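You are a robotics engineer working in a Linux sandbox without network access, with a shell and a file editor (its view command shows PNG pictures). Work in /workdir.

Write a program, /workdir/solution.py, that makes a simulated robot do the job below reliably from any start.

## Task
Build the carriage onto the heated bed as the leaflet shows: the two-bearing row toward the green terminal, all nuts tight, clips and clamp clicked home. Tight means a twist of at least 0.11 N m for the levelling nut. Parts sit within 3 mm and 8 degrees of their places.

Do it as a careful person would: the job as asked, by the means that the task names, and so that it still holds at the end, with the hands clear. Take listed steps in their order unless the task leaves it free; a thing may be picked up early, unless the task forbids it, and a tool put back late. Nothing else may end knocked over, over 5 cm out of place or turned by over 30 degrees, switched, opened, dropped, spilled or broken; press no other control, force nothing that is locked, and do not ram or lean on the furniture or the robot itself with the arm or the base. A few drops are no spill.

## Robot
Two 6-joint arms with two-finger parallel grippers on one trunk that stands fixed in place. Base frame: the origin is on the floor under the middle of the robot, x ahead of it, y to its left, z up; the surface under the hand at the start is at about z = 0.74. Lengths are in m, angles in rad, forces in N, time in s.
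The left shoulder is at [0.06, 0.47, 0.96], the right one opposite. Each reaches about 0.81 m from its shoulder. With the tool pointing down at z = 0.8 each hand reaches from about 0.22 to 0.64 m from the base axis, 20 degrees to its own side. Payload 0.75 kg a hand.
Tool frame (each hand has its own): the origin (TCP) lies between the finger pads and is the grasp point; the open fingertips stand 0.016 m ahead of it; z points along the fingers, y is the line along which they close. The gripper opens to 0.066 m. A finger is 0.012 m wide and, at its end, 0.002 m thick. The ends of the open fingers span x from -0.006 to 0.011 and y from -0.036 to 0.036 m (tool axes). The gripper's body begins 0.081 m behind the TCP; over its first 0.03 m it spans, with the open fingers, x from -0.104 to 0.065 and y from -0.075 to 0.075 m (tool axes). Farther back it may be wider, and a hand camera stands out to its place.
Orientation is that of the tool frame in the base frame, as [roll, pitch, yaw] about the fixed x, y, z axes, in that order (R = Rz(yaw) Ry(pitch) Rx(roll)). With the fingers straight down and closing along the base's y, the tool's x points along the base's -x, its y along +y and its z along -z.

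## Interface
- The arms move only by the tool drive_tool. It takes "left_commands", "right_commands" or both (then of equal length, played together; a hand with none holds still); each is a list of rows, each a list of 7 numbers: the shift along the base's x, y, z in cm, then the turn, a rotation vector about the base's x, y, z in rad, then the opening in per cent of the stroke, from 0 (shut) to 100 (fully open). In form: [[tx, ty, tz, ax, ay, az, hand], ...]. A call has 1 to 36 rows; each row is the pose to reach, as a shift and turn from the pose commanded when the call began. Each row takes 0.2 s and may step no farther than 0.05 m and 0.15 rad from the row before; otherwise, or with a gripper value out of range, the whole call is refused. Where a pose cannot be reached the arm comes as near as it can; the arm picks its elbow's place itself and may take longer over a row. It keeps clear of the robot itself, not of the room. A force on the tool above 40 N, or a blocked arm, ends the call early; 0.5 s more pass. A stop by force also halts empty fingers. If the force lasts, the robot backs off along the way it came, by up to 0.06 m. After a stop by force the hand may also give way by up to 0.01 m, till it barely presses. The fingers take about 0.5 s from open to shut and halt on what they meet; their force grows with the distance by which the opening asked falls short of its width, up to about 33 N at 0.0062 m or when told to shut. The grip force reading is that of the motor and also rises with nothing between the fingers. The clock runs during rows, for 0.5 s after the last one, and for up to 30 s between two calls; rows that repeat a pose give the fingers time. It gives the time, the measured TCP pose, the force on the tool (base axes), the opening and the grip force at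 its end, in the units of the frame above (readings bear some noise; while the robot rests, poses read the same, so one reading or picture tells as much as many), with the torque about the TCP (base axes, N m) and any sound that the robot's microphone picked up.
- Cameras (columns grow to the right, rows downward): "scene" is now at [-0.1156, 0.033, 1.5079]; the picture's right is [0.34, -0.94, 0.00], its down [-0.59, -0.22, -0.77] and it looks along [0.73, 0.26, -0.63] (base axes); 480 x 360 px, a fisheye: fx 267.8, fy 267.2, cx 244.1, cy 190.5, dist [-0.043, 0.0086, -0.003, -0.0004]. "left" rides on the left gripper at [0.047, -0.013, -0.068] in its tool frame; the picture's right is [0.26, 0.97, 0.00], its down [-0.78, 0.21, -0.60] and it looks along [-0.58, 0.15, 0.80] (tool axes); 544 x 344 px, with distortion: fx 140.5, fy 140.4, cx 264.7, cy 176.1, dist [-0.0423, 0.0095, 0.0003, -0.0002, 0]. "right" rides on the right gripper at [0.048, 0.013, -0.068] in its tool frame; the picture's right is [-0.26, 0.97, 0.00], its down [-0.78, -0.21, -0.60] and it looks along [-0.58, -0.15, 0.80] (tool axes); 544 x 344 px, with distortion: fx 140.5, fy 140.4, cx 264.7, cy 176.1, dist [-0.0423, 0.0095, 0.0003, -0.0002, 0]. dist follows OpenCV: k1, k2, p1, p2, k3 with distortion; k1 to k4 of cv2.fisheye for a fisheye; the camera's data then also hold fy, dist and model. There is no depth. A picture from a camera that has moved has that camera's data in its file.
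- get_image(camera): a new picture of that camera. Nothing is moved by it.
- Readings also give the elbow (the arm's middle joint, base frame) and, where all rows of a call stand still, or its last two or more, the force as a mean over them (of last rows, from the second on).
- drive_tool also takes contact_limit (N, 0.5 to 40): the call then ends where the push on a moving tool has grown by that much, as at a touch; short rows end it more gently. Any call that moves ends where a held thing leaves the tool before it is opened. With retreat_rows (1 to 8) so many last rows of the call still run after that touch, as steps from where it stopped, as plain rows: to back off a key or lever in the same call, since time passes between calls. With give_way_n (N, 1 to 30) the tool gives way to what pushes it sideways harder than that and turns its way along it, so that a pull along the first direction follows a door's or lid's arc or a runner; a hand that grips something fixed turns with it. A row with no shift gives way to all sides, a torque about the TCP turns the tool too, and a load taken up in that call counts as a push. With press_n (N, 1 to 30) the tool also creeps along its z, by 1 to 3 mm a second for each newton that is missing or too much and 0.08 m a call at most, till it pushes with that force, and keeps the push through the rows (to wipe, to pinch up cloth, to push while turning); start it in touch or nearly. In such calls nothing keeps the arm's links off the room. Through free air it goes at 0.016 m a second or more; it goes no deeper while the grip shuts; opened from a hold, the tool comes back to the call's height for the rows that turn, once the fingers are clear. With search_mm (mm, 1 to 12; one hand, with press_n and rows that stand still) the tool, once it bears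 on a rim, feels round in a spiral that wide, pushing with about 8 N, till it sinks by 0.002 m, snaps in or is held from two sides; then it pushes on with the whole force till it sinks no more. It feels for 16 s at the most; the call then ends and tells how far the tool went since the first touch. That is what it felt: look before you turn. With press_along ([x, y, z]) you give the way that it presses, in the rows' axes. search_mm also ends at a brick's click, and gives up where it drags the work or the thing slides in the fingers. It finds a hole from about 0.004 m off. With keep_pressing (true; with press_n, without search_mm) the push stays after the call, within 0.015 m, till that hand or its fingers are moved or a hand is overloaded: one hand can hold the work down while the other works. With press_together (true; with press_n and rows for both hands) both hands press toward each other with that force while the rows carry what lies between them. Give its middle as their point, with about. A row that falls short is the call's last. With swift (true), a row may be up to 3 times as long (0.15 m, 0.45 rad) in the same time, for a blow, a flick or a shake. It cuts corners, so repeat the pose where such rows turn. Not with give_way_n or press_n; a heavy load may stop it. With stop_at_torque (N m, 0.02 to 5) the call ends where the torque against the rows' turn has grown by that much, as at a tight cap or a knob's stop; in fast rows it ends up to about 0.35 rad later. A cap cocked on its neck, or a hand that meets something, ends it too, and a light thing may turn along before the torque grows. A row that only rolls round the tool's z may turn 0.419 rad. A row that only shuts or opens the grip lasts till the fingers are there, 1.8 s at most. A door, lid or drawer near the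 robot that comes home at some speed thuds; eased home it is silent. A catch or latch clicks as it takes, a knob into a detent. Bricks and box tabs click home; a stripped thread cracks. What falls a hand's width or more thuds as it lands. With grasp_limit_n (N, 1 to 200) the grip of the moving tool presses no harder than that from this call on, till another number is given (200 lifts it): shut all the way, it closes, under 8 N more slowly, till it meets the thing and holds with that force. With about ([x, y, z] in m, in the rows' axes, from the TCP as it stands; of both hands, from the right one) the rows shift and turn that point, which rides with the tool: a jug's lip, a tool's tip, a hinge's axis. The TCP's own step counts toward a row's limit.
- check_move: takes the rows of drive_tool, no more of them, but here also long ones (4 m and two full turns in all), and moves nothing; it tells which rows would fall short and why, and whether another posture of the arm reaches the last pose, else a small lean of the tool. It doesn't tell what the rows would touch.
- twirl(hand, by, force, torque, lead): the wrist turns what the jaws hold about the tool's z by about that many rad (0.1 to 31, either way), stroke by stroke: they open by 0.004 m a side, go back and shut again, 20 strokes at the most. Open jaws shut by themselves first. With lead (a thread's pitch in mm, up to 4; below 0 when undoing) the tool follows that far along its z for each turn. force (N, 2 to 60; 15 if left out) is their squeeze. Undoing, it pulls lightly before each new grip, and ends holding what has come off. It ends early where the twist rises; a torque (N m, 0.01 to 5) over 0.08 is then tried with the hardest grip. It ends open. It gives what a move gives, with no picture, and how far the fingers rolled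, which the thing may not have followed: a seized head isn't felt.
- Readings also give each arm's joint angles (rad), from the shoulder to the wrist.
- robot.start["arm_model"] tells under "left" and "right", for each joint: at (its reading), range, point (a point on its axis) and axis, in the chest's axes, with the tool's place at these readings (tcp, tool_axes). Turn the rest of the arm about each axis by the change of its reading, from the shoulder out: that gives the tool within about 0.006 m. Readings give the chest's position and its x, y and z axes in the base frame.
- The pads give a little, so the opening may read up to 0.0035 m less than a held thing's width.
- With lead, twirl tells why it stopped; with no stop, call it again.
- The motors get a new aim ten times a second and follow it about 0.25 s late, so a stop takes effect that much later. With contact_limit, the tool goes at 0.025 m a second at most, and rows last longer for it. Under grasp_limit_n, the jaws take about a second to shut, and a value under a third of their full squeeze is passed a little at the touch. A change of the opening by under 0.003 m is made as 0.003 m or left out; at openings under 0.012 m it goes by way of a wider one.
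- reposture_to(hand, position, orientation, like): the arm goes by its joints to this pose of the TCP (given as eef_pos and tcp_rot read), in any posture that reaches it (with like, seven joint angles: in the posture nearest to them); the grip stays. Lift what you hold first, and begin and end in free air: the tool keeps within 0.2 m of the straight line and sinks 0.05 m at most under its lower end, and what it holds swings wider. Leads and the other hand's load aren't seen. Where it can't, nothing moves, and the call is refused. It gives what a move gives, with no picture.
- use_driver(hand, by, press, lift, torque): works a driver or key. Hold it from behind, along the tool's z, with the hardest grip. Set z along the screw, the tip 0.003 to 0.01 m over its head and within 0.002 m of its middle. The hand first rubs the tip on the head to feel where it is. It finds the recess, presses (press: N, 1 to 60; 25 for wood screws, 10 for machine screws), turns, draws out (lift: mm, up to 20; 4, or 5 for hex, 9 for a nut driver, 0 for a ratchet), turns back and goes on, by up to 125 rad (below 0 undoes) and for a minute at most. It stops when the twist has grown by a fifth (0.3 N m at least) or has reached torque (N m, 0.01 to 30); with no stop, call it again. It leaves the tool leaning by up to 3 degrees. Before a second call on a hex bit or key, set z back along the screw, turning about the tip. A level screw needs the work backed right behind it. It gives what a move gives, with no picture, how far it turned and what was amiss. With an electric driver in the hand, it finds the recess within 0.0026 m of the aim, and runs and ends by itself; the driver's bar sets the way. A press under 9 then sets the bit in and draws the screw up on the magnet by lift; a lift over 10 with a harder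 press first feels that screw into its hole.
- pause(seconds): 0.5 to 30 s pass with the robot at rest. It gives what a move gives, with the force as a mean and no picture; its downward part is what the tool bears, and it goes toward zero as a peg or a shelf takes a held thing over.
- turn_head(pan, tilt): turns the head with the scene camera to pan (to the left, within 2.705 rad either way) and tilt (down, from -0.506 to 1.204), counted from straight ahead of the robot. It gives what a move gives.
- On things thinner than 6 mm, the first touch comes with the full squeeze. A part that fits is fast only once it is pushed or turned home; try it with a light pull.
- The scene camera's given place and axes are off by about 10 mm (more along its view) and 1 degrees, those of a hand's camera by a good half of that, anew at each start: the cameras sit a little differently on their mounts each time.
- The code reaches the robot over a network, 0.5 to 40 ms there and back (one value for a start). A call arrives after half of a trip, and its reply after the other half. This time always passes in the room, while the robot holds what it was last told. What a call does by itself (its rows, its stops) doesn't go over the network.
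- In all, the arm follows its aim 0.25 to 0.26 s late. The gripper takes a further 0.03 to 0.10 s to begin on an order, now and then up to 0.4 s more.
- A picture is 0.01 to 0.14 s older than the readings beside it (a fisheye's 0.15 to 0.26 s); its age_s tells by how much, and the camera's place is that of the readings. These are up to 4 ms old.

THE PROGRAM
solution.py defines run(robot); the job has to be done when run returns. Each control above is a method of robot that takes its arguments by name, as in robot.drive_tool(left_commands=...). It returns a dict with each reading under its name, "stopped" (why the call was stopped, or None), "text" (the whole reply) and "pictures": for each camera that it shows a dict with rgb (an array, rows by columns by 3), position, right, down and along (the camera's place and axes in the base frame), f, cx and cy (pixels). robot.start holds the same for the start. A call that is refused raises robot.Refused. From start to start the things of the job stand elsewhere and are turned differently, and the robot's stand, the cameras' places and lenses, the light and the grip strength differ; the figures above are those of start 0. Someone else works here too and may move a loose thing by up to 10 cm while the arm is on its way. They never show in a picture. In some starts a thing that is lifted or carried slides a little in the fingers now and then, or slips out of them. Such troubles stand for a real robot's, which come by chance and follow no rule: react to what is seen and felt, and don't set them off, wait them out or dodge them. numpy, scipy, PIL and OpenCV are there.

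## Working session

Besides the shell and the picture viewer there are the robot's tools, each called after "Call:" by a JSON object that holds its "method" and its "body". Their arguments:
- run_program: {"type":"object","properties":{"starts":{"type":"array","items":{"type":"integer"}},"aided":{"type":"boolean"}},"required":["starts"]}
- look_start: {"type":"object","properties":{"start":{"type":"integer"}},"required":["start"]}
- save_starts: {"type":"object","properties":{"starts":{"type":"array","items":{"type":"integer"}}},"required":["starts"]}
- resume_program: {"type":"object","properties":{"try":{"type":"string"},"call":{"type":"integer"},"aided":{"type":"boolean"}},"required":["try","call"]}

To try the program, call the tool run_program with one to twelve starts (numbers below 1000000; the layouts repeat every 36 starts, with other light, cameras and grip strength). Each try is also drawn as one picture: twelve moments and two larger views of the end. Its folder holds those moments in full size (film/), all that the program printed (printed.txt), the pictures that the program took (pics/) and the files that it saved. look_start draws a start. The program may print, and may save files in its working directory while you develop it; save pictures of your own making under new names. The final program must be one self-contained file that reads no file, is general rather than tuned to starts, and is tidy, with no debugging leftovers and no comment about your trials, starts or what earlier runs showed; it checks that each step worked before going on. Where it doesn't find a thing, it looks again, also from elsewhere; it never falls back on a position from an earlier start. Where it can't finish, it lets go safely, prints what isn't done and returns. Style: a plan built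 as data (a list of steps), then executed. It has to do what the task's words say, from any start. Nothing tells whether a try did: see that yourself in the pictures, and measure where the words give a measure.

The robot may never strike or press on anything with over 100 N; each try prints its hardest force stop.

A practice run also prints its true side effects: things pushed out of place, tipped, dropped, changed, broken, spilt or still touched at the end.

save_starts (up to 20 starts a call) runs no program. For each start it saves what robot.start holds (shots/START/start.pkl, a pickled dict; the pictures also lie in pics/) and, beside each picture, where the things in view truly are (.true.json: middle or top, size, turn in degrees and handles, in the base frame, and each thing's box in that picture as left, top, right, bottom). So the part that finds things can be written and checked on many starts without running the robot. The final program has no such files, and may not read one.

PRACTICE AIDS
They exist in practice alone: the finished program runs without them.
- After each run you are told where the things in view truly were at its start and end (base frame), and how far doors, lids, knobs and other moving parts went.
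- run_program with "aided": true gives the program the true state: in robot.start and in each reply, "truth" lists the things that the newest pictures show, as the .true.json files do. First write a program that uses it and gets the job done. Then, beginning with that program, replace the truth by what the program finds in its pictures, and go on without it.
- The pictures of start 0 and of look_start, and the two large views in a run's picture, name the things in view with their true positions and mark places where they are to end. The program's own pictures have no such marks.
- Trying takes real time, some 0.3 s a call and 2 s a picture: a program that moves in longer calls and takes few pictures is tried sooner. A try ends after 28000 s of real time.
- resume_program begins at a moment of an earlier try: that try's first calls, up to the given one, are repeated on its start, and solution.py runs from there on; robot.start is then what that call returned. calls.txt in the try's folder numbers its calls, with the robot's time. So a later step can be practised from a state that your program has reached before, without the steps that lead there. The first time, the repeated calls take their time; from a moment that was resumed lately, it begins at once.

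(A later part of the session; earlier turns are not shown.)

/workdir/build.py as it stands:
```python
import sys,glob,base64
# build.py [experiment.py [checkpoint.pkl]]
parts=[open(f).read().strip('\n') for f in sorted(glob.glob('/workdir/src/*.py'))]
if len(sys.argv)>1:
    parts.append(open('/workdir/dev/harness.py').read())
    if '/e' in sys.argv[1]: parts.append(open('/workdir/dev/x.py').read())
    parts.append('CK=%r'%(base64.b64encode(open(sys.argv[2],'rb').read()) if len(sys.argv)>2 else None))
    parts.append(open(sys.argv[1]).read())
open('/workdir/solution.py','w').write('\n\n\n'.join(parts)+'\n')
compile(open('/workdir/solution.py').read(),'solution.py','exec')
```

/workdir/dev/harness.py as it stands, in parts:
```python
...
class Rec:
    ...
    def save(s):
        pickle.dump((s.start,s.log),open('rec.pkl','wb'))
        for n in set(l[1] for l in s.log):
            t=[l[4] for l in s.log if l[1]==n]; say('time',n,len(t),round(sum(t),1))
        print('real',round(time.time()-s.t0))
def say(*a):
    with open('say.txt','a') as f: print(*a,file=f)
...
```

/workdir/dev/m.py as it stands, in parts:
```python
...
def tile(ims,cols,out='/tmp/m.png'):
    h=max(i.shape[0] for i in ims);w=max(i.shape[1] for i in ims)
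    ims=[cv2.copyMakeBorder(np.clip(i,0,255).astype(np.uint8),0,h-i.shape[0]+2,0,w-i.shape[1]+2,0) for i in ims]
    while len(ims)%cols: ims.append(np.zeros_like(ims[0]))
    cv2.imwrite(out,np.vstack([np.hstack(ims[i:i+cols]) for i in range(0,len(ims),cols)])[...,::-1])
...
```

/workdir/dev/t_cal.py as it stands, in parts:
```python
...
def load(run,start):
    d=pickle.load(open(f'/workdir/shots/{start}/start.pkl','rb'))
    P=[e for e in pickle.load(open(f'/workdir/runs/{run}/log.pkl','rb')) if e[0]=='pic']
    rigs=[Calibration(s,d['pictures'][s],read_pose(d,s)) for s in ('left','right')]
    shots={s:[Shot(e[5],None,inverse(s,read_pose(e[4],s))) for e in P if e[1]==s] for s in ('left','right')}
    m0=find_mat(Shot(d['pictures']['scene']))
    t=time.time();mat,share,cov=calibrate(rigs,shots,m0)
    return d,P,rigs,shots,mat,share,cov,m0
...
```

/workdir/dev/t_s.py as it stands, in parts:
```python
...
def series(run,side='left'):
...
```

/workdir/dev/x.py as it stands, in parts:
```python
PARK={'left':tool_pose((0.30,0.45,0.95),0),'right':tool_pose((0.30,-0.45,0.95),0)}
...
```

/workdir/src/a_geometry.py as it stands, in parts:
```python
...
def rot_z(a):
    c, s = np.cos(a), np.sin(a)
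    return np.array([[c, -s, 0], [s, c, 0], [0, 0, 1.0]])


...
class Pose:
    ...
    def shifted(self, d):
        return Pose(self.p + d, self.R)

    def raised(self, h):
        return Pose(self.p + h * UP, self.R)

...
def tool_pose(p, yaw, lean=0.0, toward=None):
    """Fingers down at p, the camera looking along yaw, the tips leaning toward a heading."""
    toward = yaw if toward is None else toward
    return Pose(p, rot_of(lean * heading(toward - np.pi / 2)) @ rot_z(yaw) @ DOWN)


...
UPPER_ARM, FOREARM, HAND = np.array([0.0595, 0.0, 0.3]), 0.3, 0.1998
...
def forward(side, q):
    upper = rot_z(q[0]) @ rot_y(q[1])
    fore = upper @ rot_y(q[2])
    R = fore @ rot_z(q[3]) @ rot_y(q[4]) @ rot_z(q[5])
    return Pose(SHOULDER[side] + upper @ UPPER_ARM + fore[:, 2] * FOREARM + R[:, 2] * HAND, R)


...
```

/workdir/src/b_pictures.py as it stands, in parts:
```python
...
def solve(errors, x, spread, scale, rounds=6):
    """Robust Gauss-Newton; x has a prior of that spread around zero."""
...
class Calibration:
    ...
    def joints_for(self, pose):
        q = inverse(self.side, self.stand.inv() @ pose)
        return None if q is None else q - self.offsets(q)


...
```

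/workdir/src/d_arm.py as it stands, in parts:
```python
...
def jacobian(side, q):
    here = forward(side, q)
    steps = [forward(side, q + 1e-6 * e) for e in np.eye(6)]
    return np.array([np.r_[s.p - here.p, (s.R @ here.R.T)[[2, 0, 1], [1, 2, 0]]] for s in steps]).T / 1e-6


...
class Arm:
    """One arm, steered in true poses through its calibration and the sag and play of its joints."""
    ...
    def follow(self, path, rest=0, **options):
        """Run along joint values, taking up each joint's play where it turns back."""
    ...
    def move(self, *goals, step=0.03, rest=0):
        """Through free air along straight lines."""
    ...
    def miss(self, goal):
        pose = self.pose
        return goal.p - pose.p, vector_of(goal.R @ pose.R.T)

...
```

View /tmp/m.png

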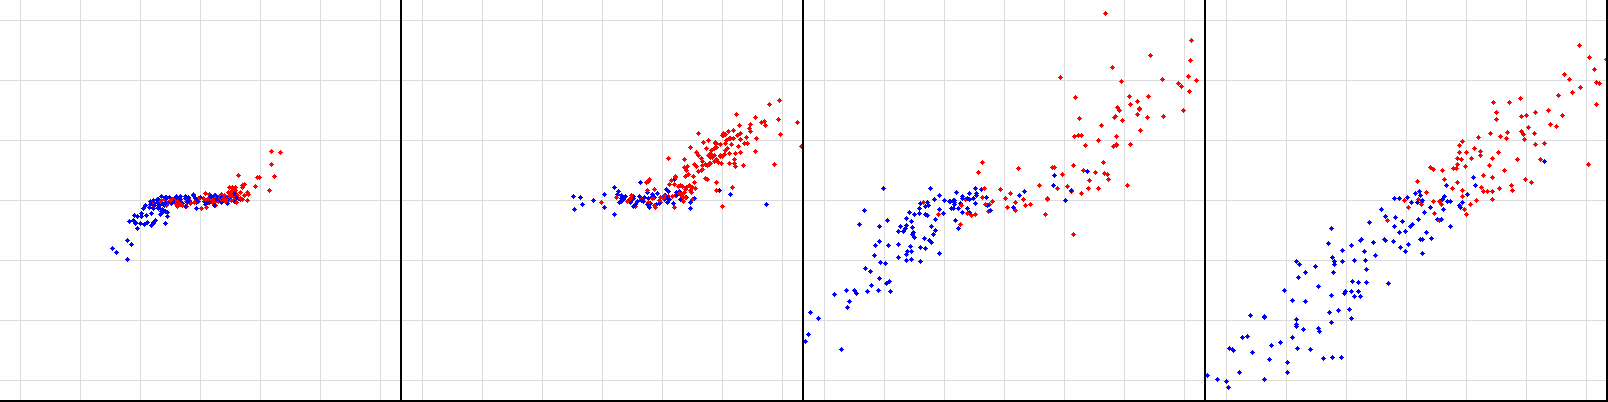

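```bash
cd /workdir/dev && cat t_q2.py && cat > t_q3.py <<'EOF'
from t_s import *
ims=[];D=[]
for s in (0,7):
    start,log=pickle.load(open(f'/workdir/runs/014_start{s}/rec.pkl','rb'));R={n:r for n,name,kw,r,t in log}
    for n,k,a,q,p in series(f'014_start{s}'):
        w=np.r_[R[n]['left_ft_force'],R[n]['left_ft_torque']];D.append((p,jacobian('left',q).T@w,k+0*p))
D=np.array(D)
for j in range(6):
    im=np.full((400,400,3),255,np.uint8);sc=9;ts=190/np.abs(D[:,1,j]).max();print(j,np.abs(D[:,1,j]).max())
    for g in range(-20,21,5): cv2.line(im,(200+g*sc,0),(200+g*sc,400),(220,220,220))
    cv2.line(im,(0,200),(400,200),(220,220,220))
    for p,t,k in D[:,:,j]: cv2.circle(im,(int(200+p*1000*sc),int(200-t*ts)),2,(255,0,0) if k>1 else (0,0,255),-1)
    ims.append(im)
tile(ims,3)
EOF
python3 t_q3.py
```

```text
from t_q import *
data=[]
for run,side in (('008_start7','left'),('008_start7','right'),('011_start0','left'),('011_start7','left')):
    s,out=seq(run,side)
    if run[:3]=='011': out=out[:70]
    data.append((side,s,out))
def Gof(x):
    G=np.zeros((6,4));G[1,:3]=x[6:9];G[2,1:3]=x[9:11];G[3,2:]=x[11:13];G[4,2:]=x[13:15];G[5,3]=x[15];return G
def res(x,show=False):
    h=x[:6];G=Gof(x);E=[]
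    for i,(side,s,out) in enumerate(data):
        dp=x[16+3*i:19+3*i];R0=s.R.T@DOWN;q=inverse(side,s)
        if show:
            a=inverse(side,Pose(s.p+dp,DOWN));print('start lag',((a+(grav(a)*G).sum(1)-q)*1000).round(1),dp*1000)
        for n,rows,qa,r in out:
            for P in rows[-6:] if len(rows)<7 else rows[::-2][::-1]:
                a=inverse(side,Pose(P.p+dp,P.R@R0))
                if a is None: continue
                c=a+(grav(a)*G).sum(1);q=np.clip(q,c-h,c+h)
            E.append((qa-q)*(1 if len(rows)>3 else 0.4));q=qa
    return np.ravel(E)
x0=np.r_[0.005,0.015,0.005,0.003,0.005,0.003,np.zeros(10),[0,0,0.01]*len(data)]
f=least_squares(lambda x:np.r_[res(x),(x-x0)*0.1],x0,loss='soft_l1',f_scale=0.003,max_nfev=15)
print((f.x*1000).round(1));print(res(f.x,True).reshape(-1,6).std(0)*1000);print(Gof(f.x)*1000)
0 1.3279777932514303
1 2.940201165186356
2 4.081320236969946
3 0.5239848283236536
4 3.370258872179728
5 0.14315871325870438
```

View /tmp/m.png

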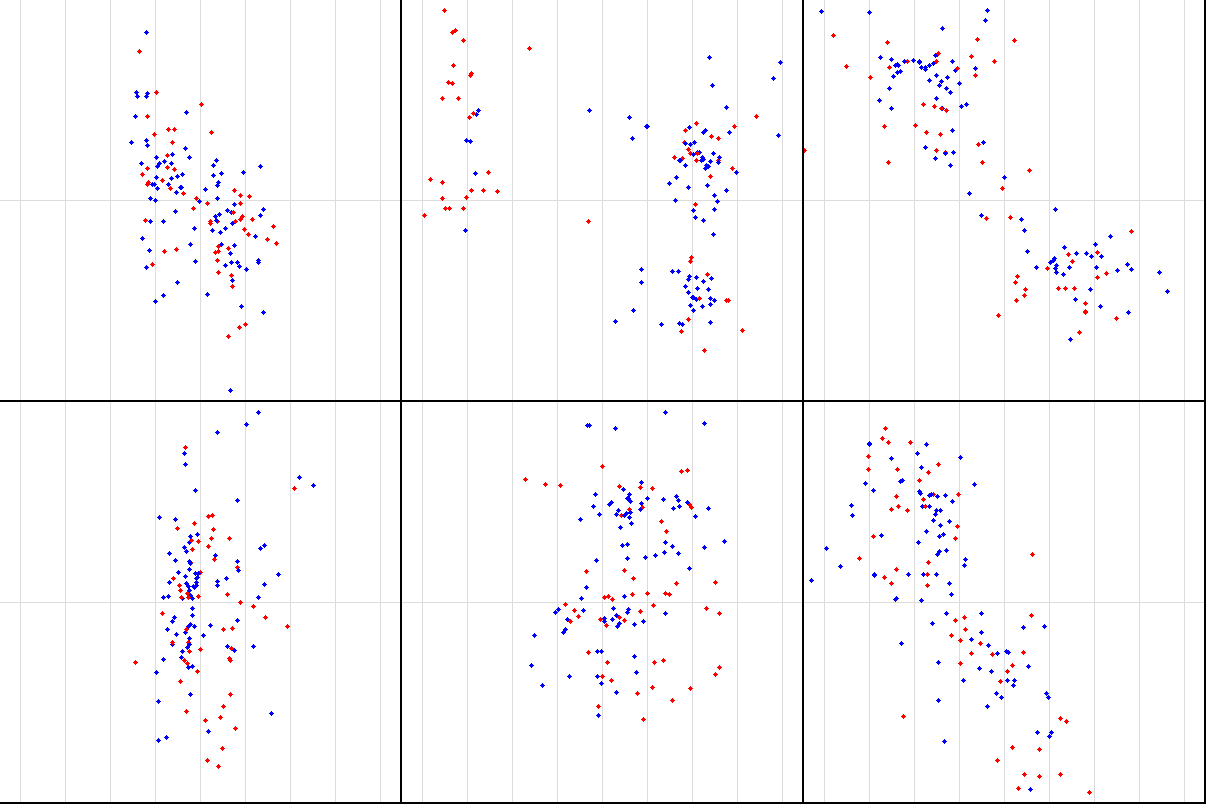

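```bash
cd /workdir/dev && cat > t_q3.py <<'EOF'
from t_s import *
ims=[];D=[]
for s in (0,):
    start,log=pickle.load(open(f'/workdir/runs/014_start{s}/rec.pkl','rb'));R={n:r for n,name,kw,r,t in log}
    for n,k,a,q,p in series(f'014_start{s}'):
        F=np.array(R[n]['left_ft_force']);T=np.array(R[n]['left_ft_torque']);J=jacobian('left',q);Jv=J[:3]
        t1=np.linalg.solve(Jv[:,:3],Jv@Jv.T@F)
        Jw=jacobian('left',q);tz=forward('left',q).R[:,2];t2=(J.T@np.r_[F,np.cross(-HAND*tz,F)])[:3]
        t3=(J[3:].T@T)[3:]
        D.append((np.r_[p[:3],p[:3],p[3:]],np.r_[t1,t2,t3],k+np.zeros(9)))
D=np.array(D)
for j in range(9):
    im=np.full((300,400,3),255,np.uint8);sc=9;ts=140/np.abs(D[:,1,j]).max();print(j,np.abs(D[:,1,j]).max().round(2),np.corrcoef(D[:,0,j],D[:,1,j])[0,1].round(3))
    for g in range(-20,21,5): cv2.line(im,(200+g*sc,0),(200+g*sc,400),(220,220,220))
    cv2.line(im,(0,150),(400,150),(220,220,220))
    for p,t,k in D[:,:,j]: cv2.circle(im,(int(200+p*1000*sc),int(150-t*ts)),2,(255,0,0) if k>1 else (0,0,255),-1)
    ims.append(im)
tile(ims,3)
EOF
python3 t_q3.py
```

```text
0 1.56 -0.488
1 2.85 -0.727
2 7.75 -0.811
3 0.75 -0.67
4 2.38 -0.972
5 1.55 -0.902
6 0.13 -0.135
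7 0.19 -0.545
8 0.14 -0.788
```

View /tmp/m.png

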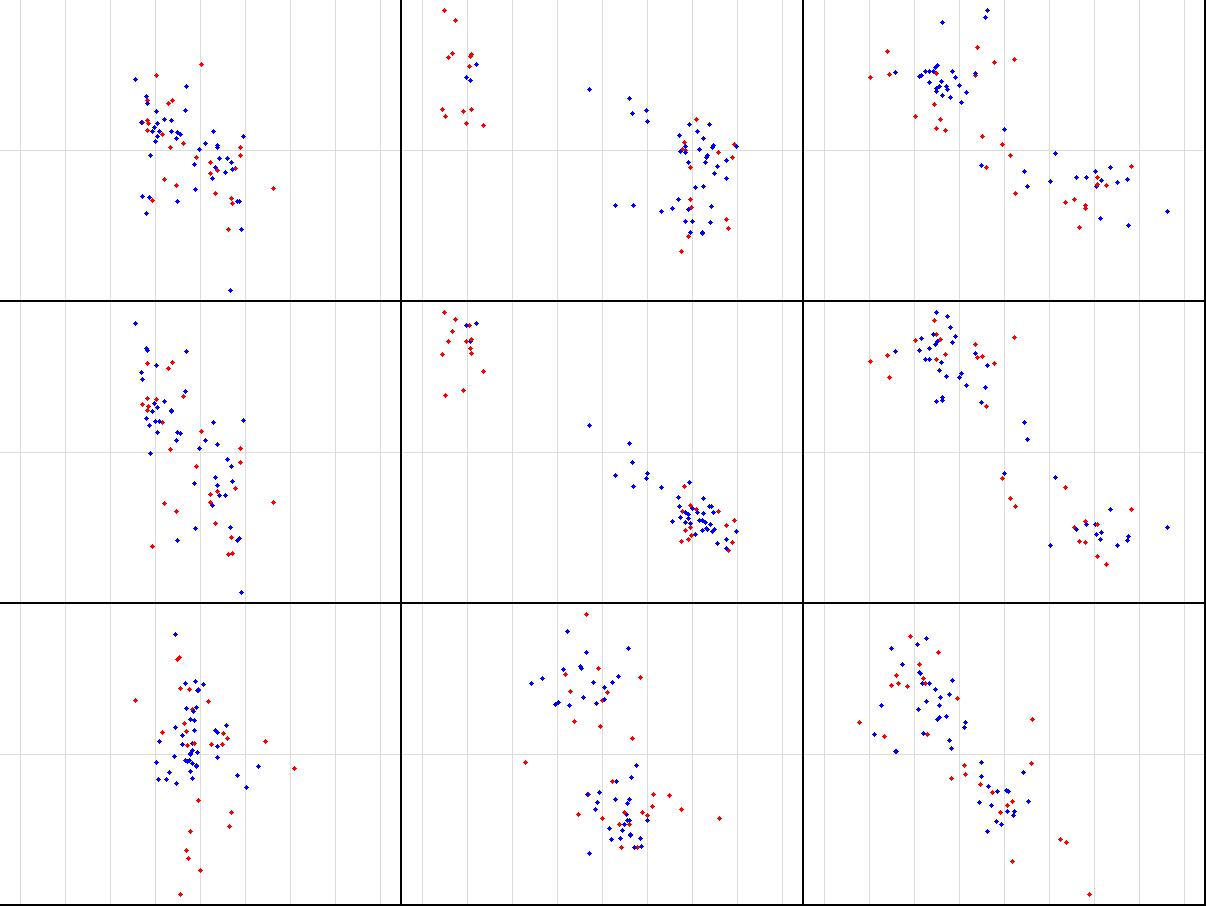

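```bash
cd /workdir/dev && cat > t_q3.py <<'EOF'
from t_s import *
def data(s):
    D=[];start,log=pickle.load(open(f'/workdir/runs/014_start{s}/rec.pkl','rb'));R={n:r for n,name,kw,r,t in log}
    for n,k,a,q,p in series(f'014_start{s}'):
        D.append((n,k,a,q,p,np.array(R[n]['left_ft_force']),np.array(R[n]['left_ft_torque']),jacobian('left',q),forward('left',q).R[:,2]))
    return D
def tau(D,d): return np.array([J.T@np.r_[F,T+np.cross(-d*z,F)] for n,k,a,q,p,F,T,J,z in D])
if __name__=='__main__':
  D=data(0);P=np.array([d[4] for d in D])
  for d in (0.1,0.15,0.18,0.19,0.2,0.21,0.22):
    t=tau(D,d);print(d,[np.corrcoef(P[:,j],t[:,j])[0,1].round(2) for j in range(6)],t.std(0).round(2))
  t=tau(D,0.2);ims=[]
  for j in range(6):
    im=np.full((300,400,3),255,np.uint8);sc=9;ts=140/np.abs(t[:,j]).max()
    for g in range(-20,21,5): cv2.line(im,(200+g*sc,0),(200+g*sc,400),(220,220,220))
    cv2.line(im,(0,150),(400,150),(220,220,220))
    for p,u,d in zip(P[:,j],t[:,j],D): cv2.circle(im,(int(200+p*1000*sc),int(150-u*ts)),2,(255,0,0) if d[1]>1 else (0,0,255),-1)
    ims.append(im)
  tile(ims,3)
  for d,u in list(zip(D,t))[19:50]: print(d[0],d[1],(d[4]*1000).round(0),-u.round(2))
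EOF
python3 t_q3.py
```

```text
0.1 [np.float64(-0.56), np.float64(-0.8), np.float64(-0.88), np.float64(0.3), np.float64(0.14), np.float64(-0.79)] [0.32 1.05 1.43 0.1  0.63 0.06]
0.15 [np.float64(-0.6), np.float64(-0.93), np.float64(-0.9), np.float64(0.18), np.float64(0.06), np.float64(-0.79)] [0.31 1.11 1.13 0.06 0.3  0.06]
0.18 [np.float64(-0.61), np.float64(-0.97), np.float64(-0.91), np.float64(0.02), np.float64(-0.18), np.float64(-0.79)] [0.3  1.19 0.96 0.05 0.12 0.06]
0.19 [np.float64(-0.62), np.float64(-0.97), np.float64(-0.9), np.float64(-0.06), np.float64(-0.42), np.float64(-0.79)] [0.3  1.22 0.9  0.05 0.09 0.06]
0.2 [np.float64(-0.62), np.float64(-0.97), np.float64(-0.9), np.float64(-0.14), np.float64(-0.54), np.float64(-0.79)] [0.3  1.25 0.85 0.05 0.09 0.06]
0.21 [np.float64(-0.62), np.float64(-0.97), np.float64(-0.9), np.float64(-0.21), np.float64(-0.47), np.float64(-0.79)] [0.3  1.29 0.8  0.05 0.14 0.06]
0.22 [np.float64(-0.62), np.float64(-0.97), np.float64(-0.89), np.float64(-0.27), np.float64(-0.4), np.float64(-0.79)] [0.3  1.33 0.75 0.05 0.19 0.06]
66 1 [ -0. -15.   3.   0.   4. -14.] [ 0.46 -2.15 -0.12 -0.07  0.01 -0.05]
67 1 [ -1. -15.   2.  -3.   4.  -9.] [ 0.22 -1.76 -0.2   0.03  0.12 -0.05]
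70 20 [ 5. 10. 14. -2. -4. -9.] [ 0.14  0.8   0.53 -0.06 -0.11 -0.08]
71 1 [ -7.   8.   9.  -1.   0. -13.] [-0.58  0.7   0.73 -0.07 -0.07 -0.11]
72 1 [ -5.  12.  -8.  -3.   4. -10.] [-0.15  1.15 -1.01 -0.11  0.12 -0.11]
73 1 [ 3. 12. -9. -1.  5. -3.] [ 0.03  1.39 -0.93 -0.04  0.09  0.01]
74 1 [ 4. 10. -8. -2.  4. -1.] [ 0.4   0.63 -1.18 -0.02  0.11  0.07]
75 1 [ 4. 14. -8. -1.  2. -2.] [ 0.13  1.38 -0.66 -0.01 -0.1   0.03]
76 1 [ 3. 12.  5. -1.  1. -3.] [ 0.21  1.13  0.93 -0.03 -0.1   0.02]
77 1 [ 2. 13. -7. -3.  3. -3.] [ 0.09  1.36 -0.54  0.    0.03  0.05]
78 1 [-3. 11. -9. -2.  3. -8.] [ 0.54  0.65 -1.26 -0.07 -0.14 -0.07]
79 2 [ -3. -17.  -6.  -1.   6.   1.] [-0.5  -1.83 -1.02  0.08  0.05  0.05]
80 14 [ 2. 10. 11. -2. -3.  0.] [ 0.16  1.41  1.15 -0.02 -0.08  0.05]
81 1 [-5.  9. -7. -1.  3. -9.] [-0.15  1.11 -0.9  -0.04  0.08 -0.07]
82 1 [ 3. 11. -8. -1.  3. -1.] [ 0.04  1.23 -1.13  0.01  0.06  0.04]
83 1 [ 4.  9. -3. -1.  1.  0.] [ 0.42  1.22 -0.99  0.02  0.1   0.04]
84 1 [ 5.  5. -5. -1.  3.  0.] [ 0.71  0.46 -1.19 -0.    0.09  0.04]
85 1 [ 5. 11. -5. -2. -1.  1.] [-0.23  1.11 -0.91  0.01 -0.09  0.06]
86 1 [ 2. 12.  8. -2.  0. -1.] [-0.09  0.83  0.77 -0.01 -0.09  0.05]
87 1 [ 1. 10. 10. -1. -2. -0.] [ 0.22  0.99  0.72  0.01 -0.08  0.07]
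88 1 [-3. 10. -4. -3.  2. -4.] [-0.19  1.25 -0.62 -0.03  0.11 -0.03]
89 2 [ -3. -15.  -7.  -1.   5.  -9.] [-0.41 -1.68 -1.16 -0.01  0.08 -0.07]
90 11 [ -4.  14.   1.   7.   3. -16.] [ 0.31  1.66  0.49 -0.01 -0.02 -0.03]
91 1 [ -3.  15. -12.   3.   3. -10.] [-0.17  1.46 -1.01 -0.03  0.11 -0.05]
92 1 [-2. 11. -6. -1.  1. -6.] [-0.1   1.15 -1.09 -0.    0.12 -0.01]
93 1 [-3.  9. -8. -0.  3. -6.] [-0.    1.02 -0.93 -0.04  0.1  -0.06]
94 1 [-2.  5. -9. -0.  3. -6.] [-0.03  0.56 -1.15 -0.06  0.11 -0.08]
95 1 [-0. 10. 10. -1. -4. -4.] [ 0.    0.85  0.8  -0.02 -0.11 -0.03]
96 1 [ 1. 11. 11.  2. -4. -6.] [-0.06  1.17  0.73 -0.02 -0.16 -0.01]
97 1 [-2. 13. -6.  2. -0. -7.] [-0.26  1.62 -0.79  0.    0.05 -0.04]
98 1 [-2. 12. -7.  2.  2. -7.] [-0.48  1.36 -0.87 -0.02  0.04 -0.05]
```

View /tmp/m.png

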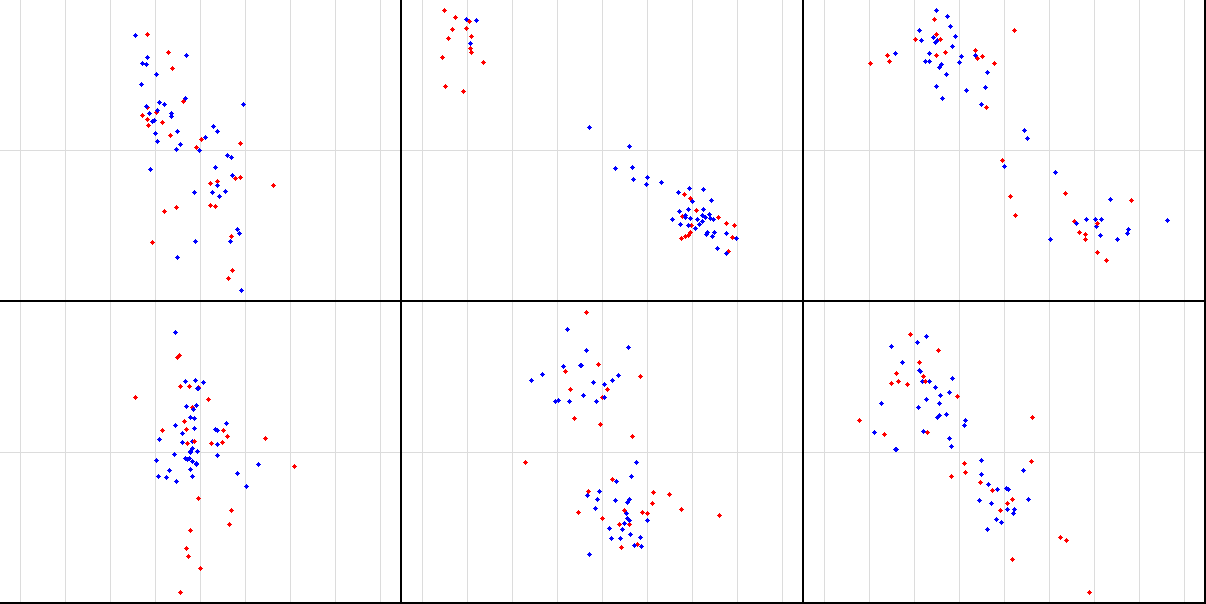

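```bash
cd /workdir/dev && cat > t_q4.py <<'EOF'
from t_q3 import *
K=np.array([43,125,110,78,37,10.4])
for s in (0,):
  D=data(s);t=-tau(D,0.2);pa=None
  for d,u in zip(D,t):
    n,k,a,q,p,F,T,J,z=d
    dl=u/K-p;dl[[0,3]]=0;e=J@dl;Rz=rot_z(q[0]).T
    if pa is not None and n>28:
        st=J@(a-pa)
        print(n,k,'step',(Rz@st[:3]*1000).round(0),'daim',((a-pa)*1000).round(0)[[1,2,4,5]],'delta',(dl*1000).round(0)[[1,2,4,5]],'pos',(Rz@e[:3]*1000).round(1)[[0,2]],'pitch',(Rz@e[3:]*1000).round(0)[1])
    pa=a
EOF
python3 t_q4.py
```

```text
32 11 step [ 152. -261. -157.] daim [ 696. -531. -161. -628.] delta [-0. -4. -2.  4.] pos [1.8 0.9] pitch -6.0
34 15 step [ 3. -0. 11.] daim [ -27.   -0.   -2. 1511.] delta [ 1. -7.  5. 10.] pos [1.3 1.3] pitch -1.0
36 15 step [  86. -115.  -19.] daim [  364.  -603.   260. -1730.] delta [-5.  4. -7.  6.] pos [0.7 1.4] pitch -8.0
38 13 step [ 0. -1. -0.] daim [   -0.     0.    -2. -1300.] delta [ 2. -6.  2.  7.] pos [1.  0.5] pitch -1.0
40 6 step [-62. 143.   5.] daim [-364.  714. -585.  586.] delta [ 2. -1. -2. -7.] pos [ 0.4 -0.6] pitch 2.0
42 10 step [26. 44. 74.] daim [ 353. -638.  819. -797.] delta [ 1. -7.  1.  1.] pos [1.9 1.2] pitch -5.0
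44 12 step [164.   2.  76.] daim [  91. -126. -823. 1017.] delta [-3.  4. -7.  6.] pos [0.3 1. ] pitch -6.0
46 14 step [-1. -4. -1.] daim [   0.   -0.    7. 1392.] delta [ 0.  1. -3.  6.] pos [ 0.3 -0.1] pitch -2.0
48 13 step [10. 83.  1.] daim [  10.   -1.  -67. 1326.] delta [ -3. -12.   9.   4.] pos [2.1 5.6] pitch -6.0
50 12 step [-199.   45.   35.] daim [-295.  389.  504. 1101.] delta [ 2. -3. -4.  6.] pos [ 1.5 -0.1] pitch -5.0
52 29 step [-37. -31.   7.] daim [  121.  -125.   364. -2925.] delta [-3. -6.  1. -3.] pos [2.1 2.8] pitch -8.0
54 8 step [ 82. 143.  64.] daim [-156.  182. -666.   59.] delta [-1. -0. -3. -0.] pos [0.8 0.8] pitch -4.0
56 9 step [-188.  -76.   -8.] daim [-339.  519.  111. -856.] delta [ 5. -1. -1. -1.] pos [ 0.  -1.6] pitch 4.0
58 8 step [-113.  107.   49.] daim [-453.  218.  247. 1243.] delta [  8.   5. -11.   2.] pos [ 0.5 -3.2] pitch 2.0
60 13 step [ 190. -388. -161.] daim [ 829. -836.   10. -814.] delta [-4.  7. -0.  5.] pos [-1.7  0.1] pitch 2.0
61 1 step [0. 0. 0.] daim [0. 0. 0. 0.] delta [-0. -3.  3.  2.] pos [0.5 1. ] pitch -1.0
63 15 step [ 2.  1. 11.] daim [ -27.    5.   -6. 1581.] delta [-2. -2.  3.  5.] pos [0.3 1.6] pitch -1.0
64 1 step [0. 0. 0.] daim [0. 0. 0. 0.] delta [-3. -2.  2.  9.] pos [0.4 2. ] pitch -3.0
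66 1 step [-2.  1. -1.] daim [ -0.   3.   6. -11.] delta [-2. -4. -3.  9.] pos [2. 2.] pitch -10.0
67 1 step [0. 0. 0.] daim [0. 0. 0. 0.] delta [ 1. -4. -0.  3.] pos [1.3 0.9] pitch -4.0
70 20 step [ -0.  81. -63.] daim [  115.    30.  -122. -1707.] delta [-3. -9.  1.  2.] pos [3.4 4.1] pitch -12.0
71 1 step [-0. -5.  1.] daim [ -1.  -0.   1. -11.] delta [-3. -3. -2.  2.] pos [1.7 2. ] pitch -8.0
72 1 step [ 3. -1.  2.] daim [  5. -17.  12.  -2.] delta [-3. -1. -1. -1.] pos [0.9 1.8] pitch -5.0
73 1 step [3. 4. 2.] daim [  6. -17.  11.   8.] delta [-0.  0. -3.  3.] pos [0.5 0.1] pitch -3.0
74 1 step [0. 1. 2.] daim [-1. -3.  5.  1.] delta [-5. -3. -1.  7.] pos [1.9 3. ] pitch -9.0
75 1 step [ 1.  0. -5.] daim [ 10.  -0. -10.   1.] delta [-3.  2. -5.  5.] pos [0.7 0.9] pitch -6.0
76 1 step [-4. -0. -8.] daim [  1.  29. -29.   1.] delta [-3.  3. -4.  5.] pos [0.  0.6] pitch -4.0
77 1 step [ 2. -1. -2.] daim [ 10. -11.   1.  -2.] delta [-2.  2. -2.  7.] pos [0.1 0.3] pitch -2.0
78 1 step [ 1. -2. -4.] daim [ 8. -1. -7. -4.] delta [-6. -2. -7.  1.] pos [3.  3.4] pitch -15.0
79 2 step [-0. -0. 62.] daim [-109.  -36.  112.   17.] delta [ 2. -3. -4.  4.] pos [ 1.5 -0.4] pitch -5.0
80 14 step [-19. 173. -49.] daim [  43.  111. -120. 1661.] delta [ 2. -1.  1.  5.] pos [-0.2 -0.6] pitch 2.0
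81 1 step [ 3. -7.  3.] daim [  4. -20.  15. -14.] delta [-0. -1. -1.  2.] pos [0.6 0.5] pitch -2.0
82 1 step [3. 4. 2.] daim [  4. -15.  11.   7.] delta [-1. -3. -1.  4.] pos [1.3 1.2] pitch -5.0
83 1 step [-0.  1. -0.] daim [ 0.  0. -1.  2.] delta [ 1. -6.  2.  3.] pos [1.5 1. ] pitch -3.0
84 1 step [0. 0. 2.] daim [-4. -2.  6.  1.] delta [-1. -5. -1.  3.] pos [2.2 2.1] pitch -8.0
85 1 step [ 1.  0. -5.] daim [ 12.  -2. -11.   0.] delta [-3. -3. -2.  5.] pos [1.8 2.1] pitch -8.0
86 1 step [-4. -1. -8.] daim [  2.  27. -29.  -2.] delta [-6. -1. -3.  6.] pos [1.7 2.9] pitch -9.0
87 1 step [-2. -0. -6.] daim [  3.  16. -19.   1.] delta [-2. -4. -0.  7.] pos [1.5 1.7] pitch -5.0
88 1 step [ 3. -2. -1.] daim [ 11. -15.   4.  -5.] delta [ 0. -2.  1.  1.] pos [0.3 0.2] pitch -0.0
89 2 step [ 1. -0. 63.] daim [-107.  -46.  120.   -4.] delta [ 1. -4. -3.  2.] pos [1.6 0.4] pitch -5.0
90 11 step [ 118. -240.  -33.] daim [ 236. -161. -546. -745.] delta [-1.  4. -4. 13.] pos [-0.4 -0.5] pitch -1.0
91 1 step [5. 0. 4.] daim [ 10. -36.  26.   2.] delta [-3.  3. -0.  5.] pos [-0.4  1. ] pitch -0.0
92 1 step [1. 0. 1.] daim [ 3. -9.  6.  0.] delta [-1. -4.  2.  5.] pos [1.1 2.2] pitch -3.0
93 1 step [1. 0. 3.] daim [-3. -6.  8.  1.] delta [-1. -0.  0.  0.] pos [0.1 0.4] pitch -1.0
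94 1 step [0. 0. 2.] daim [-3. -2.  6.  1.] delta [-0. -1. -0. -2.] pos [0.5 0.7] pitch -2.0
95 1 step [-3.  1. -9.] daim [  5.  26. -30.   1.] delta [-3. -3.  1.  2.] pos [1.1 3. ] pitch -5.0
96 1 step [-3.  1. -8.] daim [  3.  25. -29.   1.] delta [-2. -4. -1.  5.] pos [1.7 2.6] pitch -6.0
97 1 step [ 3. -1. -2.] daim [ 13. -17.   4.  -4.] delta [ 0. -1.  2.  4.] pos [-0.1  0. ] pitch 1.0
98 1 step [ 2. -0. -2.] daim [  9. -10.   1.  -0.] delta [-1. -1. -1.  2.] pos [0.5 0.8] pitch -2.0
99 2 step [ 0. -1. 66.] daim [-109.  -24.  100.   14.] delta [-1. -5. -0.  6.] pos [1.6 2.3] pitch -6.0
100 10 step [-61.  -6. -29.] daim [ 278. -438.  690. -675.] delta [-4. -3. -1.  4.] pos [1.6 3.3] pitch -8.0
101 1 step [ 2. -5.  2.] daim [ 10. -26.  15.  -9.] delta [-0.  2.  0.  1.] pos [-0.5 -0.5] pitch 2.0
102 1 step [ 2. -1.  2.] daim [  7. -20.  13.  -2.] delta [-1. -4.  3.  1.] pos [0.5 1.7] pitch -2.0
103 1 step [-0. -1. -0.] daim [-1.  3. -2. -1.] delta [-3.  1. -1. -3.] pos [0.3 1.5] pitch -3.0
104 1 step [ 1.  0. -3.] daim [ 11. -11.  -1.   0.] delta [-3. -6.  5.  1.] pos [0.9 3.6] pitch -4.0
105 1 step [-2.  0. -3.] daim [ -6.  22. -17.   1.] delta [  0. -11.   5.   3.] pos [1.8 3.1] pitch -6.0
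106 1 step [-1.  0. -4.] daim [ -3.  21. -18.   1.] delta [ 1. -6.  4.  1.] pos [0.8 1.3] pitch -2.0
107 1 step [-1.  0. -7.] daim [  4.  16. -20.   1.] delta [-2. -3.  2.  3.] pos [0.6 2. ] pitch -3.0
108 2 step [ 3.  3. 68.] daim [ -65. -102.  135.   19.] delta [-1. -1. -0.  2.] pos [0.4 0.7] pitch -2.0
109 18 step [-73.  75. -66.] daim [-270.  885. -864. -818.] delta [ 3. -1.  2.  8.] pos [-0.4 -1.3] pitch -1.0
110 1 step [ 0. -7.  1.] daim [ -1.  -2.  -9. -16.] delta [ 1. -4. -2. 12.] pos [1.3 0.5] pitch -9.0
111 1 step [3. 0. 6.] daim [ -4. -17.  12. -30.] delta [-1. -6.  1. 12.] pos [2.2 2.7] pitch -13.0
112 1 step [ 2. -0.  2.] daim [ -0. -10.   6. -14.] delta [-4. -6. -1. 12.] pos [2.6 3.8] pitch -16.0
113 1 step [ 1. -0.  4.] daim [ -4.  -6.   6. -16.] delta [-2. -6. -0.  7.] pos [2.2 2.8] pitch -11.0
114 1 step [ 0.  4. -9.] daim [19. -0. -5. 34.] delta [-0. -4. -1. -0.] pos [1.5 1.4] pitch -5.0
115 1 step [-4.  1. -9.] daim [  9.  20. -14.  43.] delta [-1. -6.  3.  5.] pos [1.6 2.3] pitch -7.0
116 1 step [-3.  0. -7.] daim [  7.  17. -13.  35.] delta [-2. -4.  3.  5.] pos [1.3 2.7] pitch -7.0
117 1 step [ 0. -0. -4.] daim [ 9.  0. -5. 13.] delta [-1. -7. -1.  2.] pos [2.7 2.6] pitch -9.0
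118 2 step [ 5.  3. 68.] daim [-120.  -41.   81. -175.] delta [-1. -1. -6. 12.] pos [1.3 1. ] pitch -11.0
```

```bash
cd /workdir && cat > dev/e9.py <<'EOF'
def approach(arm,g,mode):
    q=arm.rig.joints_for(g);over=arm.rig.joints_for(g.raised(0.008));top=arm.rig.joints_for(g.raised(0.014))
    s=np.sign(q[2]-over[2])
    back=top-np.array([0.008,0,0.010*s,0.006,0,0.01])
    if mode==0: path=[back,back,over,(q+over)/2,q]
    if mode==1: path=[back,back,over,(q+over)/2,q,q]
    if mode==2: path=[back,back,(back+over)/2,over,over,*np.linspace(over,q,5)[1:],q]
    arm.follow(path)
def run(robot):
    robot=Rec(robot);rng=np.random.default_rng(1)
    try:
        L=Arm(robot,'left');R=Arm(robot,'right');R.move(PARK['right'])
        for p,yaw,lean in [((0.33,0.07,0.83),-0.9,0),((0.47,0.07,0.83),0,0),((0.42,0.2,0.83),-2,0),((0.40,0.03,0.83),-0.9,0.75),((0.36,0.03,0.83),1.57,-0.75)]:
            g=tool_pose(p,yaw,lean);L.move(g.raised(0.05),g.raised(0.02))
            for mode in (0,1,2):
                E=[]
                for k in range(5):
                    h=g.shifted(np.r_[rng.uniform(-0.0015,0.0015,2),0.008*(k%2)]);approach(L,h,mode);E.append(rot_z(L.joints[0]).T@L.miss(h)[0])
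                E=np.array(E)*1000;say(p,lean,mode,'mean',E.mean(0).round(1),'sd',E.std(0,ddof=1).round(2),'radial',E[:,0].round(1))
            L.move(g.raised(0.05))
    finally: robot.save()
EOF
python3 build.py dev/e9.py
```

```text
(no output)
```

Call:
{"method": "run_program", "body": {"starts": [0,7], "aided": true}}

```text
start 0: the program ran to its end; ended at 172 s after 86 calls; force stops 0; side effects: none; picture: runs/016_start0/film.png
truly, at the start (base frame, m): heated bed middle [0.537, -0.011, 0.76], turned -91.0 degrees; carriage plate middle [0.498, 0.256, 0.762], turned -101.0 degrees; silicone spacer middle [0.322, 0.106, 0.749], turned -26.0 degrees; silicone spacer middle [0.396, 0.081, 0.749], turned -180.0 degrees; silicone spacer middle [0.394, -0.044, 0.749], turned 157.0 degrees; silicone spacer middle [0.362, 0.29, 0.749], turned 53.0 degrees; linear bearing middle [0.404, -0.196, 0.752], turned -158.0 degrees; linear bearing middle [0.441, -0.181, 0.752], turned -158.0 degrees; linear bearing middle [0.478, -0.165, 0.752], turned -158.0 degrees; levelling nut middle [0.31, -0.091, 0.748], turned -40.0 degrees; levelling nut middle [0.318, -0.247, 0.748], turned 1.0 degrees; levelling nut middle [0.595, -0.193, 0.748], turned 178.0 degrees; levelling nut middle [0.654, -0.222, 0.748], turned -15.0 degrees; bearing clip middle [0.359, 0.166, 0.747], turned 5.0 degrees; bearing clip middle [0.495, -0.269, 0.747], turned -59.0 degrees; bearing clip middle [0.555, -0.25, 0.747], turned -18.0 degrees
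truly, at the end (base frame, m): heated bed middle [0.537, -0.011, 0.76], turned -91.0 degrees; carriage plate middle [0.498, 0.256, 0.762], turned -101.0 degrees; silicone spacer middle [0.322, 0.106, 0.749], turned -26.0 degrees; silicone spacer middle [0.396, 0.081, 0.749], turned -180.0 degrees; silicone spacer middle [0.394, -0.044, 0.749], turned 157.0 degrees; silicone spacer middle [0.362, 0.29, 0.749], turned 53.0 degrees; linear bearing middle [0.404, -0.196, 0.752], turned -158.0 degrees; linear bearing middle [0.441, -0.181, 0.752], turned -158.0 degrees; linear bearing middle [0.478, -0.165, 0.752], turned -158.0 degrees; levelling nut middle [0.31, -0.091, 0.748], turned -40.0 degrees; levelling nut middle [0.318, -0.247, 0.748], turned 1.0 degrees; levelling nut middle [0.595, -0.193, 0.748], turned 178.0 degrees; levelling nut middle [0.654, -0.222, 0.748], turned -15.0 degrees; bearing clip middle [0.359, 0.166, 0.747], turned 5.0 degrees; bearing clip middle [0.495, -0.269, 0.747], turned -59.0 degrees; belt clamp middle [0.398, 0.031, 0.746], turned 86.0 degrees
real 167

start 7: the program ran to its end; ended at 171 s after 86 calls; force stops 0; side effects: none; picture: runs/016_start7/film.png
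truly, at the start (base frame, m): heated bed middle [0.495, 0.035, 0.76], turned -94.0 degrees; carriage plate middle [0.561, 0.244, 0.762], turned -98.0 degrees; silicone spacer middle [0.388, 0.313, 0.749], turned -128.0 degrees; silicone spacer middle [0.318, 0.138, 0.749], turned 21.0 degrees; silicone spacer middle [0.301, 0.31, 0.749], turned 38.0 degrees; silicone spacer middle [0.341, 0.082, 0.749], turned -81.0 degrees; linear bearing middle [0.386, -0.221, 0.752], turned 174.0 degrees; linear bearing middle [0.426, -0.225, 0.752], turned 174.0 degrees; linear bearing middle [0.466, -0.229, 0.752], turned 174.0 degrees; levelling nut middle [0.34, 0.013, 0.748], turned -51.0 degrees; levelling nut middle [0.725, -0.262, 0.748], turned -75.0 degrees; levelling nut middle [0.624, -0.155, 0.748], turned -1.0 degrees; levelling nut middle [0.53, -0.191, 0.748], turned -147.0 degrees; bearing clip middle [0.406, 0.269, 0.747], turned -79.0 degrees; bearing clip middle [0.378, -0.103, 0.747], turned -34.0 degrees; bearing clip middle [0.323, -0.066, 0.747], turned -104.0 degrees
truly, at the end (base frame, m): heated bed middle [0.495, 0.035, 0.76], turned -94.0 degrees; carriage plate middle [0.561, 0.244, 0.762], turned -98.0 degrees; silicone spacer middle [0.388, 0.313, 0.749], turned -128.0 degrees; silicone spacer middle [0.318, 0.138, 0.749], turned 21.0 degrees; silicone spacer middle [0.301, 0.31, 0.749], turned 38.0 degrees; silicone spacer middle [0.341, 0.082, 0.749], turned -81.0 degrees; linear bearing middle [0.386, -0.221, 0.752], turned 174.0 degrees; linear bearing middle [0.426, -0.225, 0.752], turned 174.0 degrees; linear bearing middle [0.466, -0.229, 0.752], turned 174.0 degrees; levelling nut middle [0.34, 0.013, 0.748], turned -51.0 degrees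; levelling nut middle [0.725, -0.262, 0.748], turned -75.0 degrees; levelling nut middle [0.624, -0.155, 0.748], turned -1.0 degrees; levelling nut middle [0.53, -0.191, 0.748], turned -147.0 degrees; bearing clip middle [0.406, 0.269, 0.747], turned -79.0 degrees; bearing clip middle [0.378, -0.103, 0.747], turned -34.0 degrees; bearing clip middle [0.323, -0.066, 0.747], turned -104.0 degrees
real 170
```

```bash
cd /workdir && cat runs/016*/say.txt
```

```text
(0.33, 0.07, 0.83) 0 0 mean [-0.4 -1.5  1.4] sd [0.36 0.52 0.27] radial [ 0.2 -0.4 -0.5 -0.7 -0.8]
(0.33, 0.07, 0.83) 0 1 mean [-0.5 -1.3  1.1] sd [0.53 0.52 1.06] radial [-0.3  0.1 -0.5 -0.8 -1.2]
(0.33, 0.07, 0.83) 0 2 mean [-0.6 -1.5  1.2] sd [0.38 0.34 0.94] radial [-0.6 -0.4 -1.3 -0.6 -0.3]
(0.47, 0.07, 0.83) 0 0 mean [-1.3 -1.5 -1.4] sd [0.57 0.37 0.54] radial [-1.7 -1.5 -1.4 -0.3 -1.4]
(0.47, 0.07, 0.83) 0 1 mean [-1.2 -1.7 -0.8] sd [0.66 0.19 0.34] radial [-1.9 -1.5 -1.1 -0.1 -1.3]
(0.47, 0.07, 0.83) 0 2 mean [-0.9 -1.7 -0.2] sd [0.54 0.43 0.67] radial [-0.6 -0.8 -0.4 -1.1 -1.8]
(0.42, 0.2, 0.83) 0 0 mean [-0.8 -2.2  1.3] sd [0.31 0.47 0.42] radial [-1.  -1.1 -0.6 -0.7 -0.3]
(0.42, 0.2, 0.83) 0 1 mean [-0.7 -1.8  1.5] sd [0.51 0.32 0.34] radial [-1.2 -0.4 -1.2 -0.  -0.8]
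(0.42, 0.2, 0.83) 0 2 mean [-0.6 -2.4  1.9] sd [0.3  0.58 0.19] radial [-0.7 -0.7 -0.6 -0.2 -1. ]
(0.4, 0.03, 0.83) 0.75 0 mean [ 0.3 -1.1  2.3] sd [0.11 0.29 0.32] radial [0.2 0.2 0.4 0.2 0.4]
(0.4, 0.03, 0.83) 0.75 1 mean [-0.1 -1.4  2.5] sd [0.46 0.25 0.24] radial [-0.2  0.1 -0.8 -0.   0.5]
(0.4, 0.03, 0.83) 0.75 2 mean [ 0.1 -1.   2.8] sd [0.24 0.29 0.29] radial [-0.3  0.1  0.1 -0.   0.4]
(0.36, 0.03, 0.83) -0.75 0 mean [-0.5 -1.8  2. ] sd [0.59 0.7  0.64] radial [-0.6 -0.8  0.5 -0.8 -0.8]
(0.36, 0.03, 0.83) -0.75 1 mean [-0.7 -1.5  2.1] sd [0.36 0.26 0.43] radial [-0.9 -0.6 -0.3 -1.2 -0.4]
(0.36, 0.03, 0.83) -0.75 2 mean [-0.7 -1.4  1.8] sd [0.19 0.27 0.45] radial [-0.7 -1.  -0.5 -0.6 -0.8]
time drive_tool 86 166.7
(0.33, 0.07, 0.83) 0 0 mean [-0.4 -1.1  1.2] sd [0.15 0.48 0.46] radial [-0.3 -0.2 -0.5 -0.6 -0.2]
(0.33, 0.07, 0.83) 0 1 mean [-0.1 -1.5  1.4] sd [0.58 0.3  0.35] radial [ 0.5  0.3 -0.2 -1.  -0.2]
(0.33, 0.07, 0.83) 0 2 mean [-0.3 -1.3  1.8] sd [0.46 0.58 0.15] radial [-0.5  0.5 -0.1 -0.6 -0.6]
(0.47, 0.07, 0.83) 0 0 mean [-1.1 -0.1 -0.9] sd [0.35 0.32 0.33] radial [-0.9 -0.8 -1.2 -1.7 -1.1]
(0.47, 0.07, 0.83) 0 1 mean [-0.9 -1.  -0.1] sd [0.62 0.3  0.44] radial [-1.5 -1.6 -0.2 -0.5 -0.8]
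(0.47, 0.07, 0.83) 0 2 mean [-1.1 -0.8 -0.1] sd [0.76 0.7  0.92] radial [-1.5  0.2 -0.9 -1.7 -1.5]
(0.42, 0.2, 0.83) 0 0 mean [-0.4 -0.5  2.3] sd [0.41 0.24 0.35] radial [-0.6 -0.6 -0.4  0.3 -0.8]
(0.42, 0.2, 0.83) 0 1 mean [-0.7 -0.5  2.6] sd [0.45 0.23 0.42] radial [ 0.  -0.8 -1.2 -0.8 -0.8]
(0.42, 0.2, 0.83) 0 2 mean [-0.6 -0.9  2.3] sd [0.46 0.65 0.52] radial [-1.  -1.1 -0.1 -0.3 -0.3]
(0.4, 0.03, 0.83) 0.75 0 mean [ 0.  -1.3  2.8] sd [0.25 0.49 0.17] radial [ 0.4  0.1 -0.2  0.1 -0.2]
(0.4, 0.03, 0.83) 0.75 1 mean [-0.2 -0.9  2.6] sd [0.18 0.15 0.15] radial [-0.  -0.  -0.3 -0.4 -0.4]
(0.4, 0.03, 0.83) 0.75 2 mean [ 0.5 -0.8  3.3] sd [0.59 0.31 0.71] radial [0.2 0.4 0.  0.5 1.5]
(0.36, 0.03, 0.83) -0.75 0 mean [-0.7 -1.2  2.3] sd [0.44 0.63 0.11] radial [-0.1 -0.9 -1.1 -1.  -0.3]
(0.36, 0.03, 0.83) -0.75 1 mean [-0.8 -0.8  2.6] sd [0.34 0.43 0.22] radial [-1.  -1.1 -1.2 -0.6 -0.4]
(0.36, 0.03, 0.83) -0.75 2 mean [-0.7 -0.4  2.3] sd [0.38 0.15 0.15] radial [-1.1 -0.5 -1.1 -0.2 -0.8]
time drive_tool 86 169.6
```

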